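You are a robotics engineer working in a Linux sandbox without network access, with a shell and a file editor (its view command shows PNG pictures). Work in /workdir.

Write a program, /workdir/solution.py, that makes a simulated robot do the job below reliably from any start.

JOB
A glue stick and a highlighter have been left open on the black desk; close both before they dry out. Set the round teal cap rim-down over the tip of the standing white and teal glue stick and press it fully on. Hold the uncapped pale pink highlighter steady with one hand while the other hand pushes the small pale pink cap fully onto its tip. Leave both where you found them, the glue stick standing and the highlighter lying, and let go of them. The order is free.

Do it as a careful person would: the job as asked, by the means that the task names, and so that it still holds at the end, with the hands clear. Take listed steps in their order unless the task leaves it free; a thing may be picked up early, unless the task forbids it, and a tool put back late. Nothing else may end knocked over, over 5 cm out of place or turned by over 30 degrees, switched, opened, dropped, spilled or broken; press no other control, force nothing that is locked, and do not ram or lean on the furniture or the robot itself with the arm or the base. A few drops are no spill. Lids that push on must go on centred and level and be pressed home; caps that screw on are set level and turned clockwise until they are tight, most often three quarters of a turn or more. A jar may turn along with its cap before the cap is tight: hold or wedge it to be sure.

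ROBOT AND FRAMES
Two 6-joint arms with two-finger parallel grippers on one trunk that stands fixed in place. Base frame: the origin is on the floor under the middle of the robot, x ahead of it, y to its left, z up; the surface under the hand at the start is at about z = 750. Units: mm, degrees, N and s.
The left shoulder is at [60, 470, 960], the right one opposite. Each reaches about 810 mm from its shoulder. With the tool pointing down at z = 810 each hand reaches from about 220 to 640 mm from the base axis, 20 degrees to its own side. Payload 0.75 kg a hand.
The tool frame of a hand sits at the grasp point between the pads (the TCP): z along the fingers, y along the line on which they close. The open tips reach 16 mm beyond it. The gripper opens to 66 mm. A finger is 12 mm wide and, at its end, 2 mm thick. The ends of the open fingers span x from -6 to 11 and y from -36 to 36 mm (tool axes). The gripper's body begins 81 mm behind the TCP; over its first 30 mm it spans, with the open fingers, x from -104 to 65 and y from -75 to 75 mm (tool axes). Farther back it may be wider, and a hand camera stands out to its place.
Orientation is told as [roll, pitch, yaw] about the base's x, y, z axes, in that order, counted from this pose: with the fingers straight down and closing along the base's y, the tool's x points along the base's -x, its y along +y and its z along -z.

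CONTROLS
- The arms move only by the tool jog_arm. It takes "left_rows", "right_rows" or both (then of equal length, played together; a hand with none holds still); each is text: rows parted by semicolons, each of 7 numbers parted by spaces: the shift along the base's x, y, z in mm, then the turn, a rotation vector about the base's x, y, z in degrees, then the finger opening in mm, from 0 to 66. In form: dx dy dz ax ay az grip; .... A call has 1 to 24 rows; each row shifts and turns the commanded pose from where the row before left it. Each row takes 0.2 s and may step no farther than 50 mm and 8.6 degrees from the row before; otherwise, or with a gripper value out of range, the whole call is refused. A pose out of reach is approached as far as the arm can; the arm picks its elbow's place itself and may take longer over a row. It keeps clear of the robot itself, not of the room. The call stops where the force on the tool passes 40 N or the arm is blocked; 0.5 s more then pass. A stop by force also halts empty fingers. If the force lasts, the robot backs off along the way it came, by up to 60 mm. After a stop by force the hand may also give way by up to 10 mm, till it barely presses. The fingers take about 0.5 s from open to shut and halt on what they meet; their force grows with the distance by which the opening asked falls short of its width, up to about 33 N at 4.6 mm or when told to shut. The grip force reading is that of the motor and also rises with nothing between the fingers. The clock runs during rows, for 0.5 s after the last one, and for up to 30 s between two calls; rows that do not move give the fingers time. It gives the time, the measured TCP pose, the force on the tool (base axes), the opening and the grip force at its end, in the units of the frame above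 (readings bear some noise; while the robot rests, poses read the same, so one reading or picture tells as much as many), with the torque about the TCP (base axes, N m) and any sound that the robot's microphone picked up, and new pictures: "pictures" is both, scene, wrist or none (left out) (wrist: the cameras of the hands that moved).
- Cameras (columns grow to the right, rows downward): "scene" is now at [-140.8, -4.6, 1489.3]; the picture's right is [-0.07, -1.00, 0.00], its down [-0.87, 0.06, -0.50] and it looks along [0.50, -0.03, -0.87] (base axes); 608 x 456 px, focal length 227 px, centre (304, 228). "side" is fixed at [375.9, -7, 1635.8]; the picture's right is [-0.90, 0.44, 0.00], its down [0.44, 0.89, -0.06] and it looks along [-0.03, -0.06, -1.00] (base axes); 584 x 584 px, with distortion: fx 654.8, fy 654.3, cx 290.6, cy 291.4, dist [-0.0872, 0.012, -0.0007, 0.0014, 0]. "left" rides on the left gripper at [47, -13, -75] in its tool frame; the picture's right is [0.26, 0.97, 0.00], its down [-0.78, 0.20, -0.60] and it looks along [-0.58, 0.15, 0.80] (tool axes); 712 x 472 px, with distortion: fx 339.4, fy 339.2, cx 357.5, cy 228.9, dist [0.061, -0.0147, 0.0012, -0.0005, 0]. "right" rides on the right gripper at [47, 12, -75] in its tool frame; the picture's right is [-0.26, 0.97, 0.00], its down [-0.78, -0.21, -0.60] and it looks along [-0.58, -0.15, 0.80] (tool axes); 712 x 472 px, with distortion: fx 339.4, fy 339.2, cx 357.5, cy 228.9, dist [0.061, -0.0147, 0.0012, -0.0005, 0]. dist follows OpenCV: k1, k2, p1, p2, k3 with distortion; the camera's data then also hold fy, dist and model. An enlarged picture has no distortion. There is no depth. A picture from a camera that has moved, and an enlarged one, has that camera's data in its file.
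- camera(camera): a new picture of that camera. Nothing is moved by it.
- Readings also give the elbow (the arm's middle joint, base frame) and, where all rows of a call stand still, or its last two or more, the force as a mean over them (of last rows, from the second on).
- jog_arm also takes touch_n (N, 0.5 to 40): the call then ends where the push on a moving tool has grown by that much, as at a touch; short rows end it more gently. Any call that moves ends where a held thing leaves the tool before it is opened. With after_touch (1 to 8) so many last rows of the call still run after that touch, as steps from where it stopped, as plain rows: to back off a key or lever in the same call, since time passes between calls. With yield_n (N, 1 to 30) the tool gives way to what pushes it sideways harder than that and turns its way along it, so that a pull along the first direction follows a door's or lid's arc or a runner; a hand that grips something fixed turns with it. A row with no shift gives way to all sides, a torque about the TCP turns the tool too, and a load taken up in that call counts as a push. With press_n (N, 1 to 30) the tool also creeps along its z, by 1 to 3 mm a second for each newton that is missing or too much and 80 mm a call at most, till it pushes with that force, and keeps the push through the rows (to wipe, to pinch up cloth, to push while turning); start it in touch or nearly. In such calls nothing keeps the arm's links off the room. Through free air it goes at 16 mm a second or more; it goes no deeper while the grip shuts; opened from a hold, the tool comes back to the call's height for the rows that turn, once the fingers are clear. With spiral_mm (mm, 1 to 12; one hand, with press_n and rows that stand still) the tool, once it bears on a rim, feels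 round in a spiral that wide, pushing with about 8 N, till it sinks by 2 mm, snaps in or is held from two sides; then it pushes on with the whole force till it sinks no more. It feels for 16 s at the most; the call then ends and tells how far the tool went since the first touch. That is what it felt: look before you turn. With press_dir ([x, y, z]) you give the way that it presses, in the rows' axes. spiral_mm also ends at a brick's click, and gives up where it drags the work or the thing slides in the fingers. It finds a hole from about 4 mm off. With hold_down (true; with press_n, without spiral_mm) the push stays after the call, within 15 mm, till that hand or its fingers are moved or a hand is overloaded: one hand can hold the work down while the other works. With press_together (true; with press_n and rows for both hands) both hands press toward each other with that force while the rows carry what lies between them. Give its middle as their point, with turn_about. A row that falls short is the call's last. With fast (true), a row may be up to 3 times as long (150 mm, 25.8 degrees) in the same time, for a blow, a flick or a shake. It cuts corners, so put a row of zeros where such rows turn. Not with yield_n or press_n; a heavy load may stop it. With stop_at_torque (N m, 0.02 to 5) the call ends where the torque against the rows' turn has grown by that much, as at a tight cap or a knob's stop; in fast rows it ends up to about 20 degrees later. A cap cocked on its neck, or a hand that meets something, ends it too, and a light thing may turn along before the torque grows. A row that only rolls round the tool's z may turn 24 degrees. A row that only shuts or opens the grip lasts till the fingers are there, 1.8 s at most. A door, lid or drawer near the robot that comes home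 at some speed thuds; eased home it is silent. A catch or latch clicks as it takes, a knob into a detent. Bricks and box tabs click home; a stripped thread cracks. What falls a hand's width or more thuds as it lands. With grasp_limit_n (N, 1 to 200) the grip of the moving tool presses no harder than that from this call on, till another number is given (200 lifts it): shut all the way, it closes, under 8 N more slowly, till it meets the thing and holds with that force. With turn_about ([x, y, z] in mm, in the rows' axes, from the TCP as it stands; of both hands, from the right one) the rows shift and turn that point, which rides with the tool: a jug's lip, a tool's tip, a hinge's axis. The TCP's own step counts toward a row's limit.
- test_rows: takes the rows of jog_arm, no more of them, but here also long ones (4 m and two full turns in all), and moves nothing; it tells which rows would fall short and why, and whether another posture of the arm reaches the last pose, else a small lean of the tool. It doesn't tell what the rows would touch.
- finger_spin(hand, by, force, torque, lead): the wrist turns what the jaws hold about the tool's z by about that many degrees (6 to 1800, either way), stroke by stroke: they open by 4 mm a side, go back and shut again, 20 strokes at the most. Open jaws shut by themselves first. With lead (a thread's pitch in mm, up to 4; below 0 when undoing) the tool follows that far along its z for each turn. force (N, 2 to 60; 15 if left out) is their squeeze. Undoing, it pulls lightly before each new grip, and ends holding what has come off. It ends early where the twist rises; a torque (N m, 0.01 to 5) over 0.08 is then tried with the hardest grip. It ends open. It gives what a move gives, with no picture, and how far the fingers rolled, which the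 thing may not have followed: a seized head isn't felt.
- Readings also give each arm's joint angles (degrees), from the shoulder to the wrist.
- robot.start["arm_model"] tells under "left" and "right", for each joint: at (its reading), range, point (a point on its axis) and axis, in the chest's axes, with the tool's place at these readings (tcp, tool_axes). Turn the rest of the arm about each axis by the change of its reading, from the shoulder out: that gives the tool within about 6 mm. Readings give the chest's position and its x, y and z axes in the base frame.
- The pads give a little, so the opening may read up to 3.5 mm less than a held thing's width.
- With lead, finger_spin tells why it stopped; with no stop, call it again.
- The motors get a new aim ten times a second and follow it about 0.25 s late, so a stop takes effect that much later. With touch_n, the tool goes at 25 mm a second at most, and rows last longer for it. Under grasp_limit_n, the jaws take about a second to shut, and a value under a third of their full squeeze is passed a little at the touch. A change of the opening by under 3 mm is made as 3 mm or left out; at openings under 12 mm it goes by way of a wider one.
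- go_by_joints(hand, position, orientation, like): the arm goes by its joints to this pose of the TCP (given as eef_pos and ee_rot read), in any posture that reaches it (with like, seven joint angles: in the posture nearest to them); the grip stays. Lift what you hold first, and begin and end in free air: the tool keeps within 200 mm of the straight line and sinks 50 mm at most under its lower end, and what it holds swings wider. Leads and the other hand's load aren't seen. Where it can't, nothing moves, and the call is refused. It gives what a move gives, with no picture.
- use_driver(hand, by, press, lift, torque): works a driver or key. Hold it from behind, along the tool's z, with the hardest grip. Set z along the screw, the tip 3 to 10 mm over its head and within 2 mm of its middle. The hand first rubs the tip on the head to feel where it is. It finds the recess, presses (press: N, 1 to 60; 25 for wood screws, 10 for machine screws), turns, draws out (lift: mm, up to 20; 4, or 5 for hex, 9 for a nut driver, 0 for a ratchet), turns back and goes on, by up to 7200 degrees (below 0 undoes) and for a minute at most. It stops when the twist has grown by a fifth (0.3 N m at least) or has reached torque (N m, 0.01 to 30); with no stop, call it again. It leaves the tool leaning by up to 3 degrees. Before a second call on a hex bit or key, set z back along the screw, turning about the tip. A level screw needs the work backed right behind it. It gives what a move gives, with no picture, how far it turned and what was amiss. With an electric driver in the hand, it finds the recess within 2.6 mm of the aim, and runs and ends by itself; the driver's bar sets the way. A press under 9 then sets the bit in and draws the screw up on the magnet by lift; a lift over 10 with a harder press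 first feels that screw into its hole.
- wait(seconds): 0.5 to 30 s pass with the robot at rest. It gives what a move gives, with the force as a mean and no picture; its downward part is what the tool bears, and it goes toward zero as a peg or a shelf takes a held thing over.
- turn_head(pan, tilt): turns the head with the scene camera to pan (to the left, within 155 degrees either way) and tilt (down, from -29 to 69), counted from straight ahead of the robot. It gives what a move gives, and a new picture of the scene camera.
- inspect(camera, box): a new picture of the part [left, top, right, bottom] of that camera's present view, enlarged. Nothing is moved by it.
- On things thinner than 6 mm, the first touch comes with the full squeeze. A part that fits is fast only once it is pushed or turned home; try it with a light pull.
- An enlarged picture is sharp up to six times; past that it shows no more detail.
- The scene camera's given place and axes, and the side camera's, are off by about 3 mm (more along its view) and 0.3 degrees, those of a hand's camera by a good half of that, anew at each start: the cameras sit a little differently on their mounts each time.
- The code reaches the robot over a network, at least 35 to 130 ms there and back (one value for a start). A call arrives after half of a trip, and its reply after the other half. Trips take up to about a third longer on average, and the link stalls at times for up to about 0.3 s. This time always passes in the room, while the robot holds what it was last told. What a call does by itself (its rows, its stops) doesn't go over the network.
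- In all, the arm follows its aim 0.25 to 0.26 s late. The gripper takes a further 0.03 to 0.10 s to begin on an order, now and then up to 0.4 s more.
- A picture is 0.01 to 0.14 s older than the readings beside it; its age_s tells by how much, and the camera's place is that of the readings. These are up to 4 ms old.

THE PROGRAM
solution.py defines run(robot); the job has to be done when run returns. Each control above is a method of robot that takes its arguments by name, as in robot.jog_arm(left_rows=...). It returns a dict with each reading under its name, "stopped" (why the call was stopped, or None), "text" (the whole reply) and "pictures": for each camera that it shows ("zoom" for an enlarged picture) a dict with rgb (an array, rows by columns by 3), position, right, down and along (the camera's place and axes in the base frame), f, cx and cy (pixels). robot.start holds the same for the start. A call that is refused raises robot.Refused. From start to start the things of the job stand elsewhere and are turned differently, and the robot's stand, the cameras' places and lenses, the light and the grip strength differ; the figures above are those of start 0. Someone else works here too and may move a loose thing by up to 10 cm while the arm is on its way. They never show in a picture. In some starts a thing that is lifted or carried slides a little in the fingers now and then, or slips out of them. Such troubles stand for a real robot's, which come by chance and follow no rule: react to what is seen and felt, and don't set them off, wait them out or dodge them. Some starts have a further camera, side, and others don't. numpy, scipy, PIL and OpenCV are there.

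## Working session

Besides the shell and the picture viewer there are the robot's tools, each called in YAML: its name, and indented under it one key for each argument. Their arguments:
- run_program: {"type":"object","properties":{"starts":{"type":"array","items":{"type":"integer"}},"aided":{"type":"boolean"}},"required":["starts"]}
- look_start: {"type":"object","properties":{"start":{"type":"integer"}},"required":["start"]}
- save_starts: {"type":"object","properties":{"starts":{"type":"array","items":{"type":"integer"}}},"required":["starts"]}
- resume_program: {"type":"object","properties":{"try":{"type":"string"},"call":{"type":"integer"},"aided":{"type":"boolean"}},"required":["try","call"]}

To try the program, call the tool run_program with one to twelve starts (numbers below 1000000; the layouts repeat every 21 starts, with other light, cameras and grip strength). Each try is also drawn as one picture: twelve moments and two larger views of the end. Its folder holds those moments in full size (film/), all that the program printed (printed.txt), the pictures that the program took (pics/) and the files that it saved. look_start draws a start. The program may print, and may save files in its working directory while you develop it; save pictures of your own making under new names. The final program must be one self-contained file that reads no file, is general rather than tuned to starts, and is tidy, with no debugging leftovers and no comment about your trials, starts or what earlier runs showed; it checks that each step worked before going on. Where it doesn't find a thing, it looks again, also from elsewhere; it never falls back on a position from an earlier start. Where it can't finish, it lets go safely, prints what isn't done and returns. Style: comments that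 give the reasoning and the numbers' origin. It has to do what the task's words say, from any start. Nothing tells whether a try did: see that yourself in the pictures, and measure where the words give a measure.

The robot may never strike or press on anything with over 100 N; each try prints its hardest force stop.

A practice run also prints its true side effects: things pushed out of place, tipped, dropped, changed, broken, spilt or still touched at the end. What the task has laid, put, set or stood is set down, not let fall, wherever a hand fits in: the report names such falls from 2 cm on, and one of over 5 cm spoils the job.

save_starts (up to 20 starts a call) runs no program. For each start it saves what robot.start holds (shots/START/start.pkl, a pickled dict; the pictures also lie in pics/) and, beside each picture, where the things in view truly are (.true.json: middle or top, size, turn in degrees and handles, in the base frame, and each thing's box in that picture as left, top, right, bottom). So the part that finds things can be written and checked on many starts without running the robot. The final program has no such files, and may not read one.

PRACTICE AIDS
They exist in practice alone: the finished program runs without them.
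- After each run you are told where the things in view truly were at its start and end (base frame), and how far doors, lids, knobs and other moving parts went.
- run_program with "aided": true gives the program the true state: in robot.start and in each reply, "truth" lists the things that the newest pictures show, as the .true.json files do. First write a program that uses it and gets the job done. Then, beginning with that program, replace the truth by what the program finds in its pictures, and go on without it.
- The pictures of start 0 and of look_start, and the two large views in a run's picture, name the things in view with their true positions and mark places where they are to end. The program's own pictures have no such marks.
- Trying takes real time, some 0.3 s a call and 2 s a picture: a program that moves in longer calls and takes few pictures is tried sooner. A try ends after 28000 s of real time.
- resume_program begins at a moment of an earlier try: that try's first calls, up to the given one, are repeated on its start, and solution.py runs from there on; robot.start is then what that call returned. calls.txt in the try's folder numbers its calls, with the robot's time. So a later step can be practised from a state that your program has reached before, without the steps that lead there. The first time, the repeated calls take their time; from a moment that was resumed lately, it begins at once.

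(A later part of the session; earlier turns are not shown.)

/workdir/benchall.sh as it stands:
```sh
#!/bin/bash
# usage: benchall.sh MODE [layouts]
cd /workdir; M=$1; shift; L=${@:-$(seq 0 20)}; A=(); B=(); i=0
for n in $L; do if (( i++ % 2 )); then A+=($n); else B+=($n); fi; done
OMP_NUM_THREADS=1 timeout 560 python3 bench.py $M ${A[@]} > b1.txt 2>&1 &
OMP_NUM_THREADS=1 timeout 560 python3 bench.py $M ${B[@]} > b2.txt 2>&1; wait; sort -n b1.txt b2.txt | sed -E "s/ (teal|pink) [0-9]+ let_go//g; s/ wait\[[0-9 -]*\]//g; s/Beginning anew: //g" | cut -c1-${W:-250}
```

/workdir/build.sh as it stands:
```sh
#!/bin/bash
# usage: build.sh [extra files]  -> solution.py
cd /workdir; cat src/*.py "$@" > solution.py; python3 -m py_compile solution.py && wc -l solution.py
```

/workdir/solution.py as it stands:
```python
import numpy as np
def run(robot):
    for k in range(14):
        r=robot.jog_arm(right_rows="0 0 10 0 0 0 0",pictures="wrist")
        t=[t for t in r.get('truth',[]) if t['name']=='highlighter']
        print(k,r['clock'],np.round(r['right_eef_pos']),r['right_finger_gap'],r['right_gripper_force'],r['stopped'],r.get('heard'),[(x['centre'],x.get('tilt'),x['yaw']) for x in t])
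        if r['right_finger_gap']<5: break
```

```bash
cd /workdir && cat src/60_moves.py src/70_job.py
```

```text
# ---------------------------------------------------------------- taking and setting down

# The first leaves the head's camera a free view of the desk; from the others the hands' see more of it.
PARKING = (300, 330, 1000), (400, 200, 980), (260, 150, 980)
HARD = 9.0      # the cost of an arm with its elbow at 35 degrees, or of a hand with 6 mm of room


class Hands(Desk):
    """The moves that the job is made of."""

    def others(self, *leave_out, arm=None):
        """Points on what a hand must keep clear of: the things, and the hand that is not `arm`."""
        points = [skin(thing.shape, thing.T) for thing in self.things
                  if thing.place is not None and thing not in leave_out]
        points += [Bulk(other.gap).skin(other.T) for other in self.arms.values() if arm not in (None, other)]
        return np.vstack(points + [np.zeros((0, 3))])

    def travel(self, arm, q):
        """Goes to a posture by the joints, no higher than it takes to clear everything."""
        bulk, others = Bulk(arm.gap), self.others(arm.load, arm=arm)
        if arm.load:      # should it slide, it swings between the pads
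            bulk = Bulk(arm.gap, arm.load.shape, *(pose(axes=rot([0, k, 0])) @ arm.load.place for k in (-20, 0, 20)))

        def raised(p):
            above = (arm.solve(nudge(arm.forward(p)[0], mm * UP), p) for mm in range(20, 260, 20))
            return [p] + [higher for higher, miss in above if miss < 0.5 and arm.leeway(higher) > 0]

        starts, ends = raised(arm.q + arm.offset), raised(q)
        for i, j in sorted(itertools.product(range(len(starts)), range(len(ends))), key=np.linalg.norm):
            way = arm.way(starts[i], ends[j], 20)
            if all(bulk.room(arm.forward(p)[0], others, working=False) > SAFE for p in way):
                break
        if i:
            arm.go(arm.forward(starts[i])[0], 15, 15, tries=2)
        arm.swing_to(ends[j])

    def approach(self, arm, q):
        """Travels to where a piece of work begins, and sees that nothing was moved meanwhile."""
        self.travel(arm, q)
        self.watch()

    def bring(self, arm, plan, what):
        """Carries the load to the posture that `plan` gives, and returns the rest of that plan.

        If the load has turned in the fingers on the way, it plans again.
        """
        for _ in range(4):
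            q, *rest = cheapest(plan(), what)
            axis = arm.load.place[:3, 2]
            self.approach(arm, q)
            self.loosen(arm.load, SLIP / 5)
            self.look(arm.hand, [arm.load])
            if angle(axis, arm.load.place[:3, 2]) < 6:
                break
        return rest

    def park(self, arm, place=PARKING[0]):
        """Takes a hand up and aside, with its camera turned toward the middle of the desk."""
        side = np.sign(arm.shoulder[1])
        T = pose(np.multiply(place, [1, side, 1]), leaning(-30 * side, 10))
        if np.linalg.norm(np.r_[between(arm.T, T)]) > 50:
            self.travel(arm, min(arm.postures(T), key=lambda q: strain(arm, q)))

    def stand_by(self, arm):
        """Holds a cap low over bare desk, far from the highlighter. If it slips, it is not lost."""
        cap, work = arm.load, self.home[self.pen][:3, 3] * [1, 1, 0]
        targets = [(extra + max(0, 350 - np.linalg.norm(spot - work)) / 8,
                    resting(cap.shape, tilt, heading(spot - arm.shoulder), spot) @ spin)
                   for extra, spot in self.bare_spots() for tilt in (0, 60, 90) for spin in spins(cap.shape)]
        q, _ = cheapest([best_set_down(arm, cap, cap.place, targets, self.others(cap))], "stand by")
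        self.travel(arm, q)
        arm.go(arm.forward(q)[0], 15, 15, tries=1)

    def sight(self, arm, thing, anew=False):
        """Finds a thing with a hand's camera. After a long way the arm may be farther off than thought."""
        for _ in range(2):
            if thing in self.look(arm.hand, [arm.load, thing] if arm.load else [thing]):
                return
            if anew:
                self.doubt_arm(arm)
        raise Trouble(f"the {thing.name} is not where it was")

    def pick(self, arm, thing, G, q, far):
        """Comes in along the fingers' line, looking at every half of the way, and takes hold."""
        arm.grip(thing.opening)
        self.approach(arm, q)
        for back in np.geomspace(far, 28, 3 + (far > 130)):
            arm.go(backed(thing.T @ G, back), 5 if back == far else 1.5)
            self.sight(arm, thing, back == far)
        for _ in range(2):
            arm.go(thing.T @ G, 1.2, 6, tries=3)
            self.look(arm.hand, [thing])
            if np.linalg.norm(between(arm.T, thing.T @ G)[0]) < 2.5:
                break
        arm.grip(0)
        if not -4.5 < arm.gap - 2 * thing.shape.radius < 1:      # the pads give by up to 3.5 mm
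            raise Trouble(f"the {arm.hand} hand missed the {thing.name}")
        self.change_frame(thing, arm)
        thing.taken = thing.T, thing.place, arm.offset
        self.loosen(thing, [0.5, 2, 0.7, 2, 1, 2])      # closing fingers centre and square it
        self.look(arm.hand, [thing])

    def lower(self, arm, T):
        """Brings the load to pose T on the desk, whose height shows when the hand stops following."""
        goal = T @ inv(arm.load.place)
        arm.go(nudge(goal, 20 * UP), 2, 15)
        for height in range(15, -30, -5):
            before = arm.T[2, 3]
            arm.follow([nudge(goal, height * UP)])
            # Friction alone holds a hand up to 7 mm over its aim.
            if arm.T[2, 3] > max(goal[2, 3] + height + 8, before - 2):
                break
        arm.follow([nudge(goal, (arm.T[2, 3] - goal[2, 3] - 3) * UP)])

    def let_go(self, arm):
        """Opens the fingers and draws them back the way they point."""
        thing = arm.load
        self.change_frame(thing, None)
        thing.dropped = False
        arm.grip(thing.opening)
        arm.go(backed(arm.T, 50), mm=10, tries=1)

    def set_down(self, arm, targets):
        """Sets the load down at the best of the (cost, pose) that `targets()` gives."""
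        thing = arm.load
        T, = self.bring(arm, lambda: [best_set_down(arm, thing, thing.place, targets(), self.others(thing))],
                        f"set the {thing.name} down")
        there, place, offset = thing.taken
        if np.linalg.norm(np.r_[between(there @ inv(place), T @ inv(thing.place))]) < 60:
            arm.offset = offset      # the arm stands much as it did when it took the thing
        self.lower(arm, T)
        self.let_go(arm)

    def put_back(self, arm):
        """Sets the load down where it belongs, else where it was taken from, else on any bare spot.

        If it has swung too far for that, the hand goes where it would have gone: the desk then rights it.
        """
        thing = arm.load
        T, place, _ = thing.taken
        goals = nearby(thing.shape, T)
        if thing in self.caps and thing in self.home:
            goals = spun(thing.shape, nearby(thing.shape, self.home[thing])) + [(cost + 20, T) for cost, T in goals]
        anywhere = spun(thing.shape, [(50 + cost, T) for cost, T in self.places(thing, [90])])
        self.set_down(arm, lambda: goals + [(cost + 15, T @ inv(place) @ thing.place) for cost, T in goals] + anywhere)

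    def places(self, thing, tilts):
        """(cost, pose) for a thing at rest on the bare desk, with any heading."""
        return [(cost, resting(thing.shape, tilt, k, spot)) for cost, spot in self.bare_spots() for tilt in tilts
                for k in (range(0, 360, 30) if tilt else [0] if thing.shape.is_round else [0, 30, 60])]

    def grips(self, thing):
        """Every (arm, grasp) by which a thing may be moved."""
        return [(arm, grasp(hold, sign * lean)) for arm in self.arms.values() for hold in thing.holds
                for sign in (1, -1) for lean in range(30, 151, 15)]

    def best_move(self, thing, targets):
        """The best way to move a thing to one of these (cost, pose) targets: cost, and what `move` takes."""
        targets, others = spun(thing.shape, best_few(targets, 100)), self.others(thing)
        best = (np.inf,)
        for cost, *way, arm in best_few([(*best_pick(arm, thing, thing.T, G, others), arm)
                                         for arm, G in self.grips(thing)], 30):
            cost += best_set_down(arm, thing, inv(way[0]), targets, others, best[0] - cost)[0]
            best = min(best, (cost, arm, thing, way, targets), key=lambda plan: plan[0])
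        return best

    def move(self, arm, thing, way, targets):
        self.pick(arm, thing, *way)
        self.set_down(arm, lambda: targets)

    def ease(self, thing, cost, grips):
        """Moves a thing whose next step costs much to where one of these (cost, arm, grasp) takes it well."""
        if cost < HARD:
            return False
        if thing in self.caps.values() and thing.T[2, 2] < -0.5:
            targets = self.places(thing, [120])      # no wrist turns a cap over: lay it past its tipping point
        else:
            others, places = self.others(thing), self.places(thing, [90])
            if thing is not self.pen:      # the others are handier standing
                places = self.places(thing, [0]) + [(extra + 3, T) for extra, T in places]
            targets = [(extra + min(more + best_pick(arm, thing, T, G, others)[0] for more, arm, G in grips), T)
                       for extra, T in best_few(places, 360)]
        better, *move = self.best_move(thing, targets)
        if better + 2 < cost:
            self.move(*move)
        return better + 2 < cost

    def bring_home(self, thing):
        """Moves a thing back to where it was found, in two goes if no one grasp serves both places."""
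        home, others = self.home[thing], self.others(thing)
        plan = self.best_move(thing, nearby(thing.shape, home))
        grips = best_few([(best_pick(arm, thing, home, G, others)[0], arm, G) for arm, G in self.grips(thing)], 4)
        if not (grips and self.ease(thing, plan[0], grips)):
            self.move(*cheapest([plan], f"bring the {thing.name} back"))


# ---------------------------------------------------------------- the job

# Degrees between the fingers and a thing's axis. Under 25 the arms fall short of a standing cap;
# over 60 the hand's camera sees too little of what is under the cap.
CAP_LEANS = (25, 33, 41, 50, 60)
PEN_LEANS = (90, 82, 98)
TRIES = 12


class Job(Hands):
    def __init__(self, robot):
        super().__init__(robot)
        self.closed = set()

    def need(self, *things):
        for thing in things:
            if thing.place is None:
                raise Trouble(f"the {thing.name} is nowhere to be seen")

    def cap_on(self, arm, base, seats=None):
        """Brings the cap in this hand over its base, feels it on and presses it home."""
        cap, tip = arm.load, base.shape.z1 - base.seat
        others = self.others(cap, base, arm=arm)
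        seat, = self.bring(arm, lambda: [best_mate(arm, cap, cap.place, base, base.T, others, seats)],
                           f"bring the {cap.name} to the {base.name}")

        def aim(height, back=0.0, aside=(0, 0, 0)):
            return over(base.T, nudge(seat, aside), cap.place, height, back)

        def rim(cameras=(arm.hand,)):
            """Where the cap's rim is from its seat. A touch may have moved the base a little."""
            near = np.vstack([apply(cap.T, cap.shape.bounds), apply(base.T @ seat, box((-9, 9), (-9, 9), (-25, tip)))])
            self.loosen(base, [0.2, 0.2, 0.1, 0.15, 0.15, 0.1])
            for camera in cameras:
                if base not in self.look(camera, [cap, base], near) and camera == arm.hand:
                    self.sight(arm, base)
            return apply(inv(base.T), cap.T[:3, 3]) - seat[:3, 3]

        cameras = (arm.hand, base.holder.hand) if base.holder else (arm.hand,)
        for height, back in ((25, 75), (18, 25)):
            self.loosen(cap, SLIP / 5)
            arm.go(aim(tip + height, back), 3, 15)
            self.sight(arm, base, back > 50)
        height, arm.heard_snap = tip + 5, False
        for peck in range(25):
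            # The fit is some 0.7 mm wide. If the cap keeps catching, the pictures are off by more
            # than that: try round about, in a widening spiral.
            aside = rot(UP * 137 * peck) @ [0.35 * np.sqrt(max(0, peck - 5)), 0, 0]
            for _ in range(4):
                arm.go(aim(height + 4, aside=aside), 0.7, 8, tries=2)
                at = rim(cameras)
                if np.linalg.norm((at - aside)[:2]) < 1:
                    break
            sag, heights = arm.sag, [np.inf, np.inf, np.inf, at[2]]
            while heights[-1] > 3 and heights[-4] - heights[-1] > 2 and not arm.heard_snap:
                arm.go(aim(max(heights[-1] - 4, 0), aside=aside), tries=1)
                heights.append(rim()[2])
            height = heights[-1]
            if height <= 3 or arm.heard_snap:
                break
            arm.sag = sag
            arm.follow([nudge(arm.T, 5 * base.T[:3, 2])])
        else:
            if cap.fallen:      # the likeliest reason: this is its closed end
                cap.place = cap.turned_over(cap.place)
                cap.taken = *map(cap.turned_over, cap.taken[:2]), cap.taken[2]
            raise Trouble(f"the {cap.name} does not go onto the {base.name}")
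        newtons = 5
        while not arm.heard_snap:
            # Such caps take 25 N at the most. One that sinks past its seat is beside it.
            if newtons > 30 or np.linalg.norm(rim()) > 6:
                raise Trouble(f"the {cap.name} does not snap home")
            arm.follow([aim(0)] * 2, -newtons * base.T[:3, 2])
            newtons += 4
        arm.follow([aim(0)])
        self.closed.add(base)
        base.shape = CLOSED_STICK if base is self.stick else CLOSED_PEN
        self.let_go(arm)
        cap.place = None

    def take(self, thing, grips):
        """Plans the best of these (onward cost, arm, grasp), or returns None, having first made that easier."""
        grips, others = best_few(grips, 8), self.others(thing)
        grips = [(more - grips[0][0], arm, G) for more, arm, G in grips]
        plans = [(more + cost, arm, thing, *way) for more, arm, G in grips
                 for cost, *way in [best_pick(arm, thing, thing.T, G, others)]]
        if not (plans and self.ease(thing, min(plan[0] for plan in plans), grips)):
            return cheapest(plans, f"take the {thing.name}")

    def close_glue(self):
        cap, stick = self.teal_cap, self.stick
        self.need(cap, stick)
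        if stick.T[2, 2] < 0.9:
            raise Trouble("the glue stick has to stand first")
        grasps, others = [grasp(cap.holds[0], lean) for lean in CAP_LEANS], self.others(cap, stick)
        pick = self.take(cap, [(best_mate(arm, cap, inv(G), stick, stick.T, others)[0], arm, G)
                               for arm in self.arms.values() for G in grasps])
        if pick:
            self.pick(*pick)
            self.cap_on(cap.holder, stick)

    def stand_plans(self, holder, capper, pen_place, cap_place):
        """Ways to hold the highlighter upright on the desk, with the cap coming at it from the side."""
        pen, cap = self.pen, self.pink_cap
        others, bulk = self.others(pen, cap, arm=holder), Bulk(12, pen.shape, pen_place)
        facing = heading(inv(pen_place)[:3, 2])      # the fingers' direction in the highlighter's frame
        stands = []
        for (extra, spot), turn in itertools.product(self.bare_spots(), (0, -20, 20)):
            T = resting(pen.shape, 0, heading(spot - holder.shoulder) + turn - facing, spot)
            goal = T @ inv(pen_place)
            cost, q = rate(holder, nudge(goal, 40 * UP), goal, bulk, others)
            # At the stand the hand is not guided by sight, so it wants the full room.
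            stands.append((cost + extra + (max(0, SAFE + 15 - bulk.room(goal, others)) / 10) ** 2, q, T))
        across = [spin for spin in spins(cap.shape)
                  if abs(np.cos(np.radians(heading((spin @ inv(cap_place))[:3, 2]) - facing))) < 0.7]
        others, hand = self.others(pen, cap), Bulk(12).skin(inv(pen_place))
        return [(cost + best_mate(capper, cap, cap_place, pen, T, np.vstack([others, apply(T, hand)]), across)[0],
                 q, T, across) for cost, q, T in best_few(stands, 25)]

    def close_highlighter(self):
        cap, pen = self.pink_cap, self.pen
        self.need(cap, pen)
        # The highlighter, taken from above, is the harder to reach: its place settles which hand does what.
        grasps, others = [grasp(pen.holds[0], lean) for lean in PEN_LEANS], self.others(pen, cap)
        holder, = cheapest([(best_pick(arm, pen, self.home[pen], G, others)[0], arm)
                            for arm in self.arms.values() for G in grasps], "take the highlighter")
        capper, = set(self.arms.values()) - {holder}
        picks = [best_pick(holder, pen, pen.T, G, others) for G in grasps]
        if self.ease(pen, min(pick[0] for pick in picks), [(0, holder, grasps[0])]):
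            return
        way = cheapest(picks, "take the highlighter")
        grasps = [grasp(cap.holds[0], lean) for lean in CAP_LEANS]
        pick = self.take(cap, [(plan[0], capper, G) for G in grasps
                               for plan in best_few(self.stand_plans(holder, capper, inv(way[0]), inv(G)), 1)])
        if not pick:
            return
        self.pick(*pick)
        self.stand_by(capper)
        self.pick(holder, pen, *way)
        T, across = self.bring(holder, lambda: self.stand_plans(holder, capper, pen.place, cap.place),
                               "stand the highlighter up")
        self.look("scene", [pen])
        self.lower(holder, T)
        self.cap_on(capper, pen, across)
        self.park(capper)
        self.put_back(holder)

    def astray(self, thing):
        """Whether a thing has fallen, or is not well within 5 cm and 30 degrees of where it was found."""
        if thing.place is None or thing not in self.home:
            return False
        home = self.home[thing]
        return (thing.dropped or np.linalg.norm(apply(thing.T - home, thing.shape.middle)) > 32
                or angle(thing.T[:3, 2], home[:3, 2]) > 20)

    def loose(self):
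        """The things that ought to be on the desk."""
        return [thing for thing in self.things if not thing.holder and thing not in map(self.caps.get, self.closed)]

    def recover(self):
        """Lets go safely: the hands put back what they hold, the highlighter first, and stand aside."""
        for attempt in range(4):
            try:
                for arm in self.arms.values():
                    if not arm.load and arm.opening == 0:
                        arm.grip(45)
                    if not arm.load:
                        self.park(arm)
                    elif self.pen.holder not in (None, arm):
                        (self.stand_by if attempt < 2 else self.park)(arm)
                for arm in sorted(self.arms.values(), key=lambda arm: arm.load is not self.pen):
                    if arm.load:      # what has fallen may lie where this is to go
                        self.survey([thing for thing in self.loose() if thing.place is None])
                        self.put_back(arm)
                        self.park(arm)
                return True
            except Trouble as trouble:
                print(f"While letting go: {trouble}.")
        for arm in self.arms.values():      # the last resort: straight down, as it hangs
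            with contextlib.suppress(Trouble):
                if arm.load:
                    T = arm.load.T
                    self.lower(arm, nudge(T, UP * (DESK - apply(T, arm.load.shape.bounds)[:, 2].min())))
                    self.let_go(arm)
        return False

    def faults(self):
        """What is still to do, each with the step that does it."""
        stick, pen = self.stick, self.pen
        checks = [(self.astray(stick), "the glue stick does not stand in its place", lambda: self.bring_home(stick)),
                  (stick not in self.closed, "the glue stick is not closed", self.close_glue),
                  (pen not in self.closed, "the highlighter is not closed", self.close_highlighter),
                  (self.astray(pen), "the highlighter does not lie in its place", lambda: self.bring_home(pen))]
        checks += [(thing.place is None, f"the closed {thing.name} is not to be seen", lambda: None)
                   for thing in self.closed]
        return {fault: step for holds, fault, step in checks if holds}

    def look_round(self):
        """Surveys the desk with the hands aside, and from other places too while something is missing."""
        things, self.overview = self.loose(), None
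        for place in PARKING:
            for arm in self.arms.values():
                self.park(arm, place)
            self.survey(things)
            things = [thing for thing in things if thing.place is None]
            if not things:
                break
        for arm in self.arms.values():
            self.park(arm)

    def work(self):
        """Looks at the desk, does the first step that is open, and looks again."""
        tried = []
        for _ in range(4 * TRIES):
            try:
                self.look_round()
                # A step that keeps failing gives way to the next, which may clear its path.
                fault = min(self.faults(), key=lambda fault: tried.count(fault) // 4, default=None)
                if fault is None or tried.count(fault) >= TRIES:
                    break
                tried.append(fault)
                self.faults()[fault]()
            except Trouble as trouble:
                print(f"Beginning anew: {trouble}.")
                if not self.recover():
                    break
        for fault in self.faults():
            print(f"Not done: {fault}.")


def run(robot):
    Job(robot).work()
```

```bash
cd /workdir && cat bench.py dbg.py dev_run.py verdict.py ed.py
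```

```text
# kinematic bench for the planner: perfect sight, perfect arms; reports clearances
from devlib import *
import json,os
TRIES=3
import devlib; devlib.TRIES=4
TN={'glue stick':'glue stick','teal cap':'glue stick cap','highlighter':'highlighter','pink cap':'highlighter cap'}
def layout(n):
    tr={}
    for m in (n,n+21):
        for f in glob.glob('shots/%d/pics/*.true.json'%m):
            j=json.load(open(f))
            for t in (j if isinstance(j,list) else j['things']): tr.setdefault(t['name'],t)
    P={k:true_pose(tr[v]) for k,v in TN.items() if v in tr}
    c=apply(P['highlighter'],PEN.middle)*[1,1,0]+[0,0,750]
    P.setdefault('teal cap',pose(c+[159,158,0])); P.setdefault('pink cap',pose(c+[53,10,0],rot([0,0,45])))
    return P
OVS=pickle.load(open('my/ov.pkl','rb'))
EDGE=110
class Bench(Job):
    def __init__(s,n,P):
        class Fake: start=pickle.load(open('shots/%d/start.pkl'%n,'rb'))
        Job.__init__(s,Fake); s.P0=P; s.nclosed=P.get('closed',0); s.steps=[]; s.near={}; s.OV=View(OVS[n]); s.overview=s.OV; s.phase=''; s.top=0; s.keep={}
        for t in s.things: s.keep[t]=P[t.name]
        for a in s.arms.values(): s.patch(a)
    def note(s,a):
        b=Bulk(a.gap,a.load.shape,a.load.place) if a.load else Bulk(a.gap)
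        for t in s.things:
            if t.place is None or t is a.load or t.holder or t is s.target: continue
            pts=apply(inv(a.T),skin(t.shape,t.T)); d=min((pts@e[:,:3].T+e[:,3]).max(1).min() for e in b.planes)
            if d<s.near.get(t.name,(99,))[0]: s.near[t.name]=(round(d),s.phase)
        o,=[x for x in s.arms.values() if x is not a]
        if s.phase not in('cap_on','let_go'):
            pts=apply(inv(a.T),Bulk(o.gap).skin(o.T)); d=min((pts@e[:,:3].T+e[:,3]).max(1).min() for e in b.planes)
            if d<s.near.get('hand',(99,))[0]: s.near['hand']=(round(d),s.phase)
        if a.load: s.top=max(s.top,apply(a.load.T,a.load.shape.bounds)[:,2].min()-DESK)
    target=None
    def patch(s,a):
        def follow(path,push=(0,0,0)):
            for T in path:
                if a.load: T=nudge(T,UP*max(0,DESK-apply(T@a.load.place,skin(a.load.shape,np.eye(4)))[:,2].min()))
                a.q,miss=a.solve(T,a.q); s.note(a)
                if miss>3: s.steps.append('MISS%d'%miss)
            if np.any(push): a.heard_snap=True
        def swing_to(q):
            w=list(a.way(a.q,q,2+int(abs(q-a.q).max()/35)))
            for u,v in zip(w,w[1:]):
                if (v<a.range[:,0]).any() or (v>a.range[:,1]).any(): s.steps.append('RANGE')
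                for p in np.linspace(u,v,8): a.q=p; s.note(a)
        def grip(o): a.opening=o; a.gap=o if o else 2*s.target.shape.radius-1.3
        a.follow,a.swing_to,a.grip=follow,swing_to,grip
    def look(s,name,things,*a,**k): return things
    def watch(s): pass
    def survey(s,things):
        s.overview=s.OV
        for t in things:
            if t.place is None: s.put(t,s.keep[t],np.ones(6))
            if not t.taken: s.home[t]=s.P0.get(t.name+' home',t.T)
        if s.P0.pop('closed',0):
            for b,sh in ((s.stick,CLOSED_STICK),(s.pen,CLOSED_PEN))[:s.nclosed]: s.closed.add(b); b.shape=sh; s.caps[b].place=None
    def pick(s,arm,thing,G,q,far):
        s.steps.append('%s:%s@%d%s'%(arm.hand[0],thing.name[:4],round(angle(G[:3,2],-UP)),'/%d'%G[2,3] if G[2,3]<-40 else '')); s.phase='pick'; s.target=thing; Job.pick(s,arm,thing,G,q,far); s.phase=''
    def travel(s,arm,q):
        p,t=s.phase,s.target; s.phase='travel'; s.target=None; Job.travel(s,arm,q); s.phase,s.target=p,t
    def cap_on(s,arm,base,*a):
        s.phase='cap_on'; s.target=base; Job.cap_on(s,arm,base,*a); s.steps.append('on%s e%d'%(np.round(base.T[:2,3]).astype(int),arm.q[2])); s.phase=''
    def let_go(s,arm):
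        if s.phase!='cap_on': s.target=arm.load
        else: s.keep['c']=arm.load; arm.load.shape=Shape([('teal',rod(1,0,12))],True)
        t=arm.load; s.phase='let_go'; Job.let_go(s,arm); s.phase=''
        if 100<angle(t.T[:3,2],UP)<140: t.place=resting(t.shape,90,heading(t.T[:3,2]),apply(t.T,t.shape.middle)*[1,1,0]); s.steps.append('tip')
    def lower(s,arm,T): s.phase='lower'; s.target=None; Job.lower(s,arm,T); s.phase=''
    def stand_by(s,arm): Job.stand_by(s,arm); s.steps.append('wait%s'%np.round(arm.T[:3,3]).astype(int))
def go(n,P,tag=''):
    import devlib
    W=Bench(n,P); t0=time.time(); out=[]; devlib.print=lambda *a: out.append(a[0].replace('there is no safe way to','no way').replace('highlighter','pen')[:70])
    W.work()
    for b in (W.stick,W.pen):
        d=np.linalg.norm(apply(b.T-W.home[b],b.shape.middle)); a=angle(b.T[:3,2],W.home[b][:3,2])
        if d>3 or a>3: W.steps.append('%s off %d/%d'%(b.name[:4],d,a))
    print(n,tag,'|',' '.join(W.steps).replace('  ',' ').replace('[ ','['),'|',' '.join('%s %d %s'%(k[:4],*v) for k,v in W.near.items() if v[0]<25),'| top %d %.0fs'%(W.top,time.time()-t0),sorted(set(out)) or '',flush=True)
if __name__=='__main__':
    for n in [int(v) for v in sys.argv[2:]]:
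        rng=np.random.default_rng([int(os.environ.get('SEED',0)),n])
        P={k:nudge(T,rng.normal(0,1,3)*[1,1,0]) for k,T in layout(n).items()}; tag=''
        M=sys.argv[1]; SHP={k:SH[v] for k,v in TN.items()}
        if M!='-':
            name={'t':'teal cap','p':'pink cap','h':'highlighter','H':'highlighter','s':'glue stick'}[M[0]]; sh=SHP[name]
            if M[1]!='m': P[name+' home']=P[name]
            P['closed']={'h':1,'p':1,'H':2,'s':1}.get(M[0],0) if M[1]!='m' else 0
            if M[0]=='H': sh=CLOSED_PEN
            others=np.vstack([skin(SHP[k],P[k]) for k in TN if k!=name])
            c=apply(P['highlighter'],PEN.middle)*[1,1,0]
            while 1:
                h=rng.uniform(0,360); mid=apply(P[name],sh.middle)*[1,1,0]
                if M[1]=='m': T=nudge(P[name],rot(UP*h)@[rng.uniform(40,100),0,0])
                else: T=resting(sh,90 if M[1]=='l' else 180,h,mid+np.clip(rng.normal(0,40,3),-80,80)*[1,1,0])
                side=(apply(T,sh.middle)-c)@unit([-1,1,0])
                if (M[0]!='h' or np.linalg.norm(skin(sh,T)-P['pink cap'][:3,3],axis=1).min()>28) and np.linalg.norm(skin(sh,T)[::7,None]-others,axis=2).min()>(25 if M[1]=='m' else 3) and -90<side<EDGE: break
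            P[name]=T; tag='%s h%d'%(np.round(apply(T,sh.middle)[:2]).astype(int),h)
        go(n,P,tag)
# bench with the costs printed
import bench,devlib,sys
from bench import *
_e=Job.ease
def ease(s,thing,cost,grips):
    r=_e(s,thing,cost,grips)
    if cost>=9: print('   ease',thing.name,'cost %.1f'%cost,r,np.round(apply(thing.T,thing.shape.middle)),'head %.0f %.0f'%(heading(thing.T[:3,0]),heading(thing.T[:3,2])),'better',s.lastbetter)
    return r
Job.ease=ease
_b=Job.best_move
def bm(s,thing,t): r=_b(s,thing,t); s.lastbetter='%.1f best target %.1f'%(r[0],min([c for c,_ in t]+[np.inf])); return r
Job.best_move=bm
_sp=Job.stand_plans
def sp(s,h,c,pp,cp):
    r=_sp(s,h,c,pp,cp); print('     stand_plans lean %d: %d stands, best %.1f'%(angle(inv(cp)[:3,2],-UP),len(r),min([p[0] for p in r]+[np.inf]))); return r
if os.environ.get('SP'): Job.stand_plans=sp
src=open('bench.py').read(); exec(src[src.index("if __name__"):])


# ---- development wrapper
import pickle, time, traceback, functools
np.set_printoptions(precision=1,suppress=True,linewidth=220)
LOG=[]; CUR={}
def dlog(*a):
    R=CUR['R']; LOG.append('#%d '%len(R.log)+' '.join(str(v) for v in a))
class Logged:
    def __init__(s,robot):
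        s._r=robot; s.start=robot.start; s.Refused=robot.Refused; s.log=[]; s.truth={t['name']:t for t in robot.start.get('truth',[])}
    def __getattr__(s,name):
        f=getattr(s._r,name)
        def call(**kw):
            r=f(**kw); r['call']=(name,kw); s.log.append(('',r))
            for t in r.get('truth',[]) or []: s.truth[t['name']]=t
            if r.get('heard') or r.get('stopped'): dlog('!!',r.get('heard'),r.get('stopped'))
            return r
        return call
TN={'glue stick':'glue stick','teal cap':'glue stick cap','highlighter':'highlighter','pink cap':'highlighter cap'}
_locate=locate; _measure=World.measure
def locate(view,shape,guess,spread,solids):
    fit=_locate(view,shape,guess,spread,solids); CUR.setdefault('fit',[]).append((guess,spread,solids,fit)); return fit
_take=World.take_in
def dev_take(self,fit,*a): ok=_take(self,fit,*a); CUR['took']=fit if ok else None; return ok
World.take_in=dev_take
def dev_measure(self,name,view,thing,*a,**k):
    CUR['fit']=[]; CUR['took']=None; d=self.doubt(name,thing); ok=_measure(self,name,view,thing,*a,**k); R=CUR['R']; r=R.log[-1][1]
    n=([i for i,f in enumerate(CUR['fit']) if f[3] is CUR['took']] or [0])[0]; guess,spread,so,fit=CUR['fit'][n]
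    r.setdefault('fits',[]).append(dict(thing=thing.name,cam=name,shape=thing.shape.parts,guess=guess,spread=spread,C=fit.C,share=fit.share,solids=so,cov=fit.cov,ok=ok,held=thing.holder and thing.holder.hand))
    s,t=between(guess,fit.C); tr=[t_ for t_ in r.get('truth') or [] if t_['name']==TN[thing.name]]
    dlog('   ',name[0],'%-11s %s %.2f n%d'%(thing.name,'ok' if ok else 'NO',fit.share,100+n),s,t,'doubt',d,*(('err',apply(thing.T,thing.shape.middle)-tr[0]['centre'],'tilt',tr[0].get('tilt')) if tr else ()))
    return ok
World.measure=dev_measure
def trace(cls,name,after=None):
    f=getattr(cls,name)
    @functools.wraps(f)
    def g(self,*a,**k):
        if not after: dlog('>',name,*[getattr(v,'hand',None) or v.name for v in a if hasattr(v,'hand') or hasattr(v,'name')])
        r=f(self,*a,**k)
        if after: after(self,*a,**k)
        return r
    setattr(cls,name,g)
for n in ('survey','watch','stand_by','pick','travel','lower','let_go','cap_on','close_glue','close_highlighter','recover','put_back','move','bring_home','bring'):
    if hasattr(Job,n): trace(Job,n)
def after_follow(s,path,push=None):
    extra=''
    W=CUR['W']
    for base,cap in W.caps.items():
        if cap.holder is s and base.place is not None:
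            p=apply(inv(base.T),cap.T[:3,3])-[0,0,base.seat]
            if np.linalg.norm(p)<45: extra='rim %s'%p
    dlog(' ',s.hand[0],'go',s.T[:3,3],'err',np.r_[between(path[-1],s.T)],'F',s.force,'gap',s.gap,extra,'push %s'%push if push is not None else '')
trace(Arm,'follow',after_follow)
trace(Arm,'swing_to',lambda s,q: dlog(' ',s.hand[0],'swung',s.T[:3,3],'q',s.q,'off',s.offset,'t',s.reply['clock']))
trace(Arm,'grip',lambda s,o: dlog(' ',s.hand[0],'grip',o,'gap',s.gap,s.reply[s.hand+'_gripper_force']))
_look=World.look
def rimtxt(W,cap,base):
    D=inv(base.T)@cap.T; return 'RIM %s tilt %s'%(np.round(D[:3,3]-[0,0,base.seat],1),np.round(np.degrees(D[:2,2]),1))
def dev_look(W,name,things,points=None,**k):
    r=_look(W,name,things,points,**k)
    if points is not None and len(things)==2 and things[0].holder:
        cap,base=things; dlog('    ',name[0],rimtxt(W,cap,base))
        if SCENE2 and name==cap.holder.hand and base is W.stick:
            keep=W.P.copy(),W.head_error.copy(),[a.offset.copy() for a in W.arms.values()],[t.place for t in W.things]
            _look(W,'scene',things,points,least=0.5); dlog('     s',rimtxt(W,cap,base))
            W.P,W.head_error=keep[:2]
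            for a,o in zip(W.arms.values(),keep[2]): a.offset=o
            for t,p in zip(W.things,keep[3]): t.place=p
    return r
World.look=dev_look; SCENE2=False
DROPS=0
_un=shows_hole
def shows_hole(view,shape,C,z):
    v=_un(view,shape,C,z); dlog('   END z',z,'hole',v); CUR['R'].log[-1][1]['end']=(shape.is_round,C,z,v); return v
trace(Desk,'tell_ends',lambda s,cap,before: cap.fallen and dlog('   ends',cap.name,cap.T[:3,2]))
_swing=Arm.swing_to
def dev_swing(s,goal):
    W=CUR['W']; n=CUR.setdefault('dropped',{}); rng=CUR.setdefault('rng',np.random.default_rng(int(abs(s.rest.sum())*10)))
    if s.load in W.caps.values() and n.get(s.load,0)<DROPS:
        n[s.load]=n.get(s.load,0)+1
        s.go(nudge(s.T,UP*(DESK+rng.uniform(50,90)-s.load.T[2,3]),s.T[:3,1]*rng.choice([-1,1])*rng.uniform(8,15)),15,tries=1)
        dlog('DROP',s.load.name,s.load.T[:3,3]); s.grip(s.gap+10); s.grip(0)
    _swing(s,goal)
Arm.swing_to=dev_swing
_print=print
def print(*a): dlog('PRINT',*a); _print('#%d'%len(CUR['R'].log),*a)
def run(robot):
    CUR.clear(); LOG.clear(); R=CUR['R']=Logged(robot); t0=time.time()
    try:
        CUR['W']=Job(R); CUR['W'].work()
    except Exception: print(traceback.format_exc()[-700:])
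    finally:
        open('dev.txt','w').write('\n'.join(LOG)+'\n'); pickle.dump((R.start,R.log),open('log.pkl','wb'))
        _print('real %.0fs cpu %.0fs'%(time.time()-t0,time.process_time()))
import pickle,sys,glob,re,numpy as np
for d in sorted(sum([glob.glob('runs/%s*'%a) for a in sys.argv[1:]],[])):
    st,log=pickle.load(open(d+'/log.pkl','rb')); first={}; last={}; worst=0
    for i,(_,r) in enumerate([('',st)]+log):
        for t in r.get('truth') or []:
            first.setdefault(t['name'],t); last[t['name']]=(i,t)
            if t['name']=='glue stick': worst=max(worst,t.get('tilt',0))
    c=lambda n:np.array(last[n][1]['centre'])
    snaps=[i for i,(_,r) in enumerate(log,1) if 'snap' in str(r.get('heard'))]
    other=[(i,r['heard']) for i,(_,r) in enumerate(log,1) if r.get('heard') and 'snap' not in str(r.get('heard'))]
    print(d[5:],'n',len(log),'glue cap',np.round(c('glue stick cap')-c('glue stick'),1),'@',last['glue stick cap'][0],'pen cap %.1f'%np.linalg.norm(c('highlighter cap')-c('highlighter')),'@',last['highlighter cap'][0],
      'moved %.0f %.0f'%tuple(np.linalg.norm(c(n)-first[n]['centre']) for n in('glue stick','highlighter')),'worst tilt',worst,'snaps',snaps,other)
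def sub(f,a,b,n=1):
    s=open(f).read(); assert s.count(a)>=1,(f,a); assert n!=1 or s.count(a)==1,(f,a,s.count(a)); open(f,'w').write(s.replace(a,b))
def block(f,start,end,new):
    s=open(f).read(); i=s.index(start); j=s.index(end,i) if end else len(s); open(f,'w').write(s[:i]+new+s[j:])
```

```bash
cd /workdir && time ./benchall.sh hl 0 1 2 3 4 5 6 7 8 9
```

```text
0 [ 357 -165] h308 | l:pink@41 r:high@82 on[435 -15] e88 | glue 24 lower | top 216 9s 
1 [338 -32] h46 | l:pink@33 r:high@98 on[400 -50] e73 | glue 19 travel | top 195 9s 
2 [ 328 -113] h242 | r:high@90/-103 l:pink@41 r:high@90 on[470 -50] e73 | | top 195 13s 
3 [ 283 -158] h220 | r:high@105/-66 l:pink@41 r:high@82 on[400 -50] e84 | | top 236 12s 
4 [ 385 -147] h4 | r:pink@30 l:pink@33 r:high@90 on[400 -50] e73 | high 11 pick glue 16 lower | top 195 31s 
5 [337 -15] h272 | l:pink@25 r:high@82 on[400 -15] e71 high off 0/9 | high 14 pick | top 195 8s 
6 [ 310 -142] h157 | r:pink@30 l:pink@41 r:high@98 on[400 -50] e84 | glue 19 lower high 16 pick | top 176 31s 
7 [ 237 -102] h276 | l:pink@25 r:high@82 on[330 -15] e71 high off 0/9 | glue 21 pick | top 235 10s 
8 [ 310 -126] h304 | r:pink@30 l:pink@33 r:high@82 on[365 -50] e66 high off 14/10 | glue 15 let_go | top 215 31s 
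9 [302 -52] h322 | l:pink@25 r:high@82 on[435 -15] e64 | high 10 pick | top 195 8s 
real	1m56.095s
user	2m41.035s
sys	0m0.364s
```

```bash
cd /workdir && time ./benchall.sh hl 10 11 12 13 14 15 16 17 18 19 20; time ./benchall.sh Hl
```

```text
10 [396 -55] h232 | r:high@90/-63 l:pink@33 r:high@90 on[435 -15] e77 | glue 19 pick pink 15 pick | top 195 11s 
11 [ 275 -112] h354 | l:pink@33 r:high@82 on[400 -15] e82 | | top 215 8s 
12 [ 299 -157] h216 | r:high@105/-106 l:pink@25 r:high@90 on[400 -15] e71 | | top 215 11s 
13 [ 418 -144] h178 | l:pink@41 r:high@82 on[470 -50] e73 | high 11 pick | top 215 8s 
14 [ 329 -205] h6 | r:pink@30 l:pink@41 r:high@82 on[435 -85] e70 high off 0/10 | high 24 pick | top 179 29s 
15 [ 305 -140] h304 | l:pink@33 r:high@82 on[435 20] e86 | | top 215 9s 
16 [347 -96] h325 | l:pink@25 r:high@82 on[435 -15] e64 | glue 11 pick high 14 pick | top 195 8s 
17 [268 -56] h224 | r:high@75/-99 r:pink@30 l:pink@33 r:high@90 on[435 -15] e77 | glue 9 let_go | top 199 35s 
18 [ 321 -107] h156 | l:pink@33 r:high@98 on[435 -15] e77 | glue 17 pick high 17 pick | top 195 7s 
19 [366 -77] h42 | l:pink@41 r:high@98 on[435 -15] e88 | | top 216 8s 
20 [321 -99] h70 | l:pink@33 r:high@98 on[470 20] e79 | | top 215 8s 
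0 [ 361 -160] h308 | r:high@75/-93 | pink 18 lower | top 159 3s 
1 [343 -27] h46 | r:high@90/-97 | pink 19 lower | top 139 2s 
2 [ 333 -108] h242 | r:high@90/-103 r:high@75/-93 | pink 19 lower | top 119 13s 
3 [ 287 -153] h220 | r:high@75/-93 | pink 18 pick | top 279 3s 
4 [ 390 -142] h4 | r:high@75/-93 | pink 18 travel | top 119 2s 
5 [342 -10] h272 | r:high@75/-93 | pink 19 lower | top 119 3s 
6 [ 334 -126] h122 | r:high@90/-97 | pink 7 travel glue 15 lower | top 200 2s 
7 [242 -97] h276 | r:high@75 r:high@90/-57 | pink 20 lower | top 259 11s 
8 [ 315 -121] h304 | r:high@90/-97 | glue 19 lower pink 19 lower | top 179 3s 
9 [368 -50] h304 | r:high@75/-93 | pink -5 travel | top 119 3s 
10 [401 -50] h232 | r:high@75/-59 r:high@75/-93 | pink 16 pick | top 179 11s 
11 [ 280 -107] h354 | r:high@75/-93 | pink 17 lower | top 159 2s 
12 [ 304 -153] h216 | r:high@75/-93 | pink 18 lower | top 139 3s 
13 [ 423 -140] h178 | r:high@90/-97 | pink 17 lower | top 119 2s 
14 [ 334 -200] h6 | r:high@75/-93 | glue 23 let_go pink 19 lower | top 139 2s 
15 [ 310 -136] h304 | r:high@75/-93 | pink 20 lower | top 119 2s 
16 [352 -91] h325 | r:high@75/-93 | pink 16 lower glue 23 let_go | top 119 2s 
17 [342 -70] h154 | r:high@90/-63 r:high@105/-60 | pink 2 travel glue 4 pick | top 199 11s 
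18 [ 326 -102] h156 | r:high@90/-57 | pink 20 travel | top 159 2s 
19 [ 356 -101] h192 | r:high@75/-53 | pink 3 travel | top 119 2s 
20 [326 -95] h70 | r:high@90/-57 | pink 21 lower | top 99 2s 
real	1m14.801s
user	2m21.445s
sys	0m0.239s

real	0m46.023s
user	1m27.067s
sys	0m0.269s
```

```bash
cd /workdir && time ./benchall.sh sl 0 2 4 6 8 10 12 14 16 18; time ./benchall.sh hm 0 1 2 3 4 5 6 7 8 9 10 11 12 13
```

```text
0 [481 -58] h310 | r:glue@75 r:glue@60 l:pink@41 r:high@98 on[435 -50] e79 | glue 18 travel high 16 pick | top 195 58s 
2 [535 -63] h242 | r:glue@60 l:pink@41 r:high@98 on[470 -50] e73 | glue 17 travel high 16 pick | top 195 12s 
4 [438 -17] h4 | l:pink@41 r:high@98 on[400 -85] e75 glue off 55/89 high off 0/9 | glue 19 travel high 17 pick | top 195 184s ['no way bring the glue stick back.', 'Not done: the glue stick does not stand in its place.']
6 [306  -6] h183 | l:pink@33 r:high@98 on[365 -50] e77 glue off 45/89 | glue 17 pick high 17 pick | top 195 185s ['no way bring the glue stick back.', 'Not done: the glue stick does not stand in its place.']
8 [381 -27] h304 | r:glue@60 r:pink@30 l:pink@33 r:high@98 on[400 -50] e73 | glue 17 travel high 2 travel | top 195 37s 
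10 [403  29] h209 | l:glue@60 l:pink@33 r:high@98 on[470 20] e79 | glue 17 travel high 18 pick | top 215 14s 
12 [427  67] h291 | l:glue@105 l:glue@60 l:pink@25 r:high@98 on[400 -15] e71 | glue 18 travel high 18 travel teal 22 pick | top 215 58s 
14 [409  10] h130 | l:glue@45 r:pink@30 l:pink@33 r:high@98 on[400 -85] e62 | glue 15 travel high 15 pick | top 195 86s 
16 [398  31] h325 | l:glue@105 l:glue@60 l:pink@25 r:high@98 on[435 20] e74 | glue 11 pick high 16 travel | top 215 66s 
18 [358  -4] h295 | r:glue@60 l:pink@33 r:high@98 on[435 -15] e77 | pink 15 pick high 17 travel glue 17 travel | top 195 14s 
0 [ 413 -170] h310 | l:teal@41 on[494 -74] e66 l:pink@41 r:high@98 on[435 -85] e70 | glue 24 lower high 22 pick | top 175 11s 
1 [ 278 -109] h208 | l:teal@25 on[454 -29] e64 l:pink@33 r:high@98 on[400 -15] e82 | glue 22 pick | top 215 10s 
2 [317 -74] h136 | r:teal@41 on[569 -66] e81 l:pink@33 r:high@98 on[435 -50] e67 | | top 235 10s 
3 [ 287 -185] h220 | r:teal@25 on[465 -105] e94 l:pink@41 r:high@98 on[400 -85] e74 | glue 19 pick high 20 pick | top 195 10s 
4 [277 -86] h161 | l:teal@33 on[418 15] e94 r:pink@30 l:pink@33 r:high@98 on[400 -50] e73 | | top 215 35s 
5 [411 -97] h348 | l:teal@25 on[469  8] e72 l:pink@25 r:high@98 on[400 -15] e71 | glue 19 lower high 23 pick | top 195 11s 
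6 [ 250 -120] h183 | l:teal@25 on[324 -20] e91 r:pink@30 l:pink@25 r:high@98 on[400 -15] e63 | glue 21 lower | top 235 37s 
7 [211 -63] h160 | l:teal@25 on[395 -2] e84 l:pink@25 r:high@82 on[330 -15] e71 | glue 21 pick | top 259 13s 
8 [ 415 -191] h304 | l:teal@33 on[436 -18] e83 r:pink@30 l:pink@41 r:high@98 on[435 -85] e70 | | top 195 39s 
9 [249 -25] h145 | l:teal@41 on[530 -21] e72 l:pink@25 r:high@90 on[400 -15] e71 | | top 235 11s 
10 [332 -89] h141 | l:teal@25 on[392 38] e94 l:pink@33 r:high@98 on[470 20] e79 | glue 22 pick | top 235 12s 
11 [ 272 -100] h199 | l:teal@33 on[462 -42] e71 l:pink@33 r:high@98 on[400 -15] e82 | | top 215 12s 
12 [ 367 -163] h294 | l:teal@25 on[391 69] e101 l:pink@25 r:high@98 on[435 20] e74 | | top 215 10s 
13 [ 290 -114] h178 | l:teal@41 on[543 -8] e72 l:pink@41 r:high@98 on[470 -15] e82 | high 21 pick | top 235 12s 
real	6m43.605s
user	11m49.880s
sys	0m0.398s

real	2m35.264s
user	3m48.781s
sys	0m0.377s
```

```bash
cd /workdir && time ./benchall.sh pm 0 1 2 3 4 5 6 7 8 9 10 11;  time ./benchall.sh tm 0 1 2 3 4 5 6 7 8 9 10 11
```

```text
0 [ 442 -139] h308 | l:teal@41 on[494 -74] e66 r:pink@45 l:pink@41 r:high@98 on[435 -85] e70 | | top 179 36s 
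1 [430 -83] h345 | l:teal@25 on[454 -29] e64 r:pink@30 l:pink@33 r:high@98 on[400 -50] e73 | glue 24 lower | top 195 34s 
2 [ 395 -145] h242 | r:teal@41 on[569 -66] e81 l:pink@50 r:high@98 on[470 -85] e76 | high 19 pick | top 196 10s 
3 [ 341 -231] h244 | r:teal@25 on[465 -105] e94 r:pink@30 l:pink@33 r:high@98 on[435 -50] e68 | glue 19 pick | top 175 34s 
4 [ 483 -102] h4 | l:teal@33 on[418 15] e94 r:pink@30 l:pink@33 r:high@98 on[470 -15] e71 | high 21 pick | top 199 34s 
5 [ 384 -137] h272 | l:teal@25 on[469  8] e72 l:pink@41 r:high@98 on[400 -50] e84 | high 24 pick | top 216 11s 
6 [264 -73] h157 | l:teal@25 on[324 -20] e91 r:pink@45 l:pink@25 r:high@98 on[400 -15] e63 | glue 15 pick | top 235 32s 
7 [ 317 -118] h276 | l:teal@25 on[395 -2] e84 l:pink@25 r:high@98 on[365 -50] e66 | | top 195 11s 
8 [340 -85] h165 | l:teal@33 on[436 -18] e83 l:pink@25 r:high@98 on[365 -50] e66 | glue 19 lower high 24 pick | top 195 11s 
9 [424 -60] h14 | l:teal@41 on[530 -21] e72 l:pink@33 r:high@98 on[435 -15] e77 | | top 195 10s 
10 [485 -99] h6 | l:teal@25 on[392 38] e94 r:pink@30 l:pink@25 r:high@98 on[470 20] e67 | high 24 pick | top 215 36s 
11 [309 -24] h146 | l:teal@33 on[462 -42] e71 l:pink@25 r:high@98 on[400 -15] e71 | | top 195 10s 
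0 [549   9] h308 | l:teal@41 on[494 -74] e66 l:pink@41 r:high@98 on[435 -85] e70 | high 16 pick | top 195 10s 
1 [545 140] h46 | l:teal@33 on[454 -29] e77 l:pink@33 r:high@98 on[400 -50] e73 | glue 22 pick high 18 pick | top 195 11s 
2 [503   1] h242 | r:teal@33 on[569 -66] e72 l:pink@41 r:high@98 on[470 -50] e73 | high 16 pick | top 215 10s 
3 [448 -28] h220 | r:teal@33 on[465 -105] e100 l:pink@41 r:high@98 on[400 -85] e74 | high 17 pick | top 215 10s 
4 [590  49] h4 | l:teal@41 on[418 15] e72 r:pink@30 l:pink@33 r:high@98 on[470 -15] e71 | high 15 pick | top 199 36s 
5 [568  62] h348 | l:teal@33 on[469  8] e83 l:pink@25 r:high@98 on[365 -50] e66 | high 19 travel | top 195 11s 
6 [410  40] h183 | l:teal@25 on[324 -20] e91 r:pink@45 l:pink@25 r:high@98 on[400 -15] e63 | glue 19 pick high 14 pick | top 215 32s 
7 [368  96] h160 | l:teal@25 on[395 -2] e84 l:pink@25 r:high@98 on[330 -15] e71 | glue 21 pick high 20 travel | top 215 10s 
8 [573 -32] h304 | r:teal@41 on[436 -18] e74 r:pink@30 l:pink@41 r:high@98 on[400 -85] e75 | glue 19 lower high 14 pick | top 215 32s 
9 [530  89] h14 | l:teal@41 on[530 -21] e72 l:pink@25 r:high@98 on[470 20] e67 | high 19 travel | top 215 10s 
10 [491  66] h141 | l:teal@25 on[392 38] e94 l:pink@33 r:high@98 on[435 -15] e77 | glue 22 pick high 18 pick | top 195 10s 
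11 [431  59] h199 | l:teal@33 on[462 -42] e71 l:pink@25 r:high@98 on[400 -15] e71 | high 17 travel | top 215 9s 
real	2m38.450s
user	4m25.931s
sys	0m0.387s

real	2m10.435s
user	3m10.159s
sys	0m0.299s
```

```bash
cd /workdir && cp -r src src_v4 && ./build.sh dev_run.py
```

```text
1570 solution.py
```

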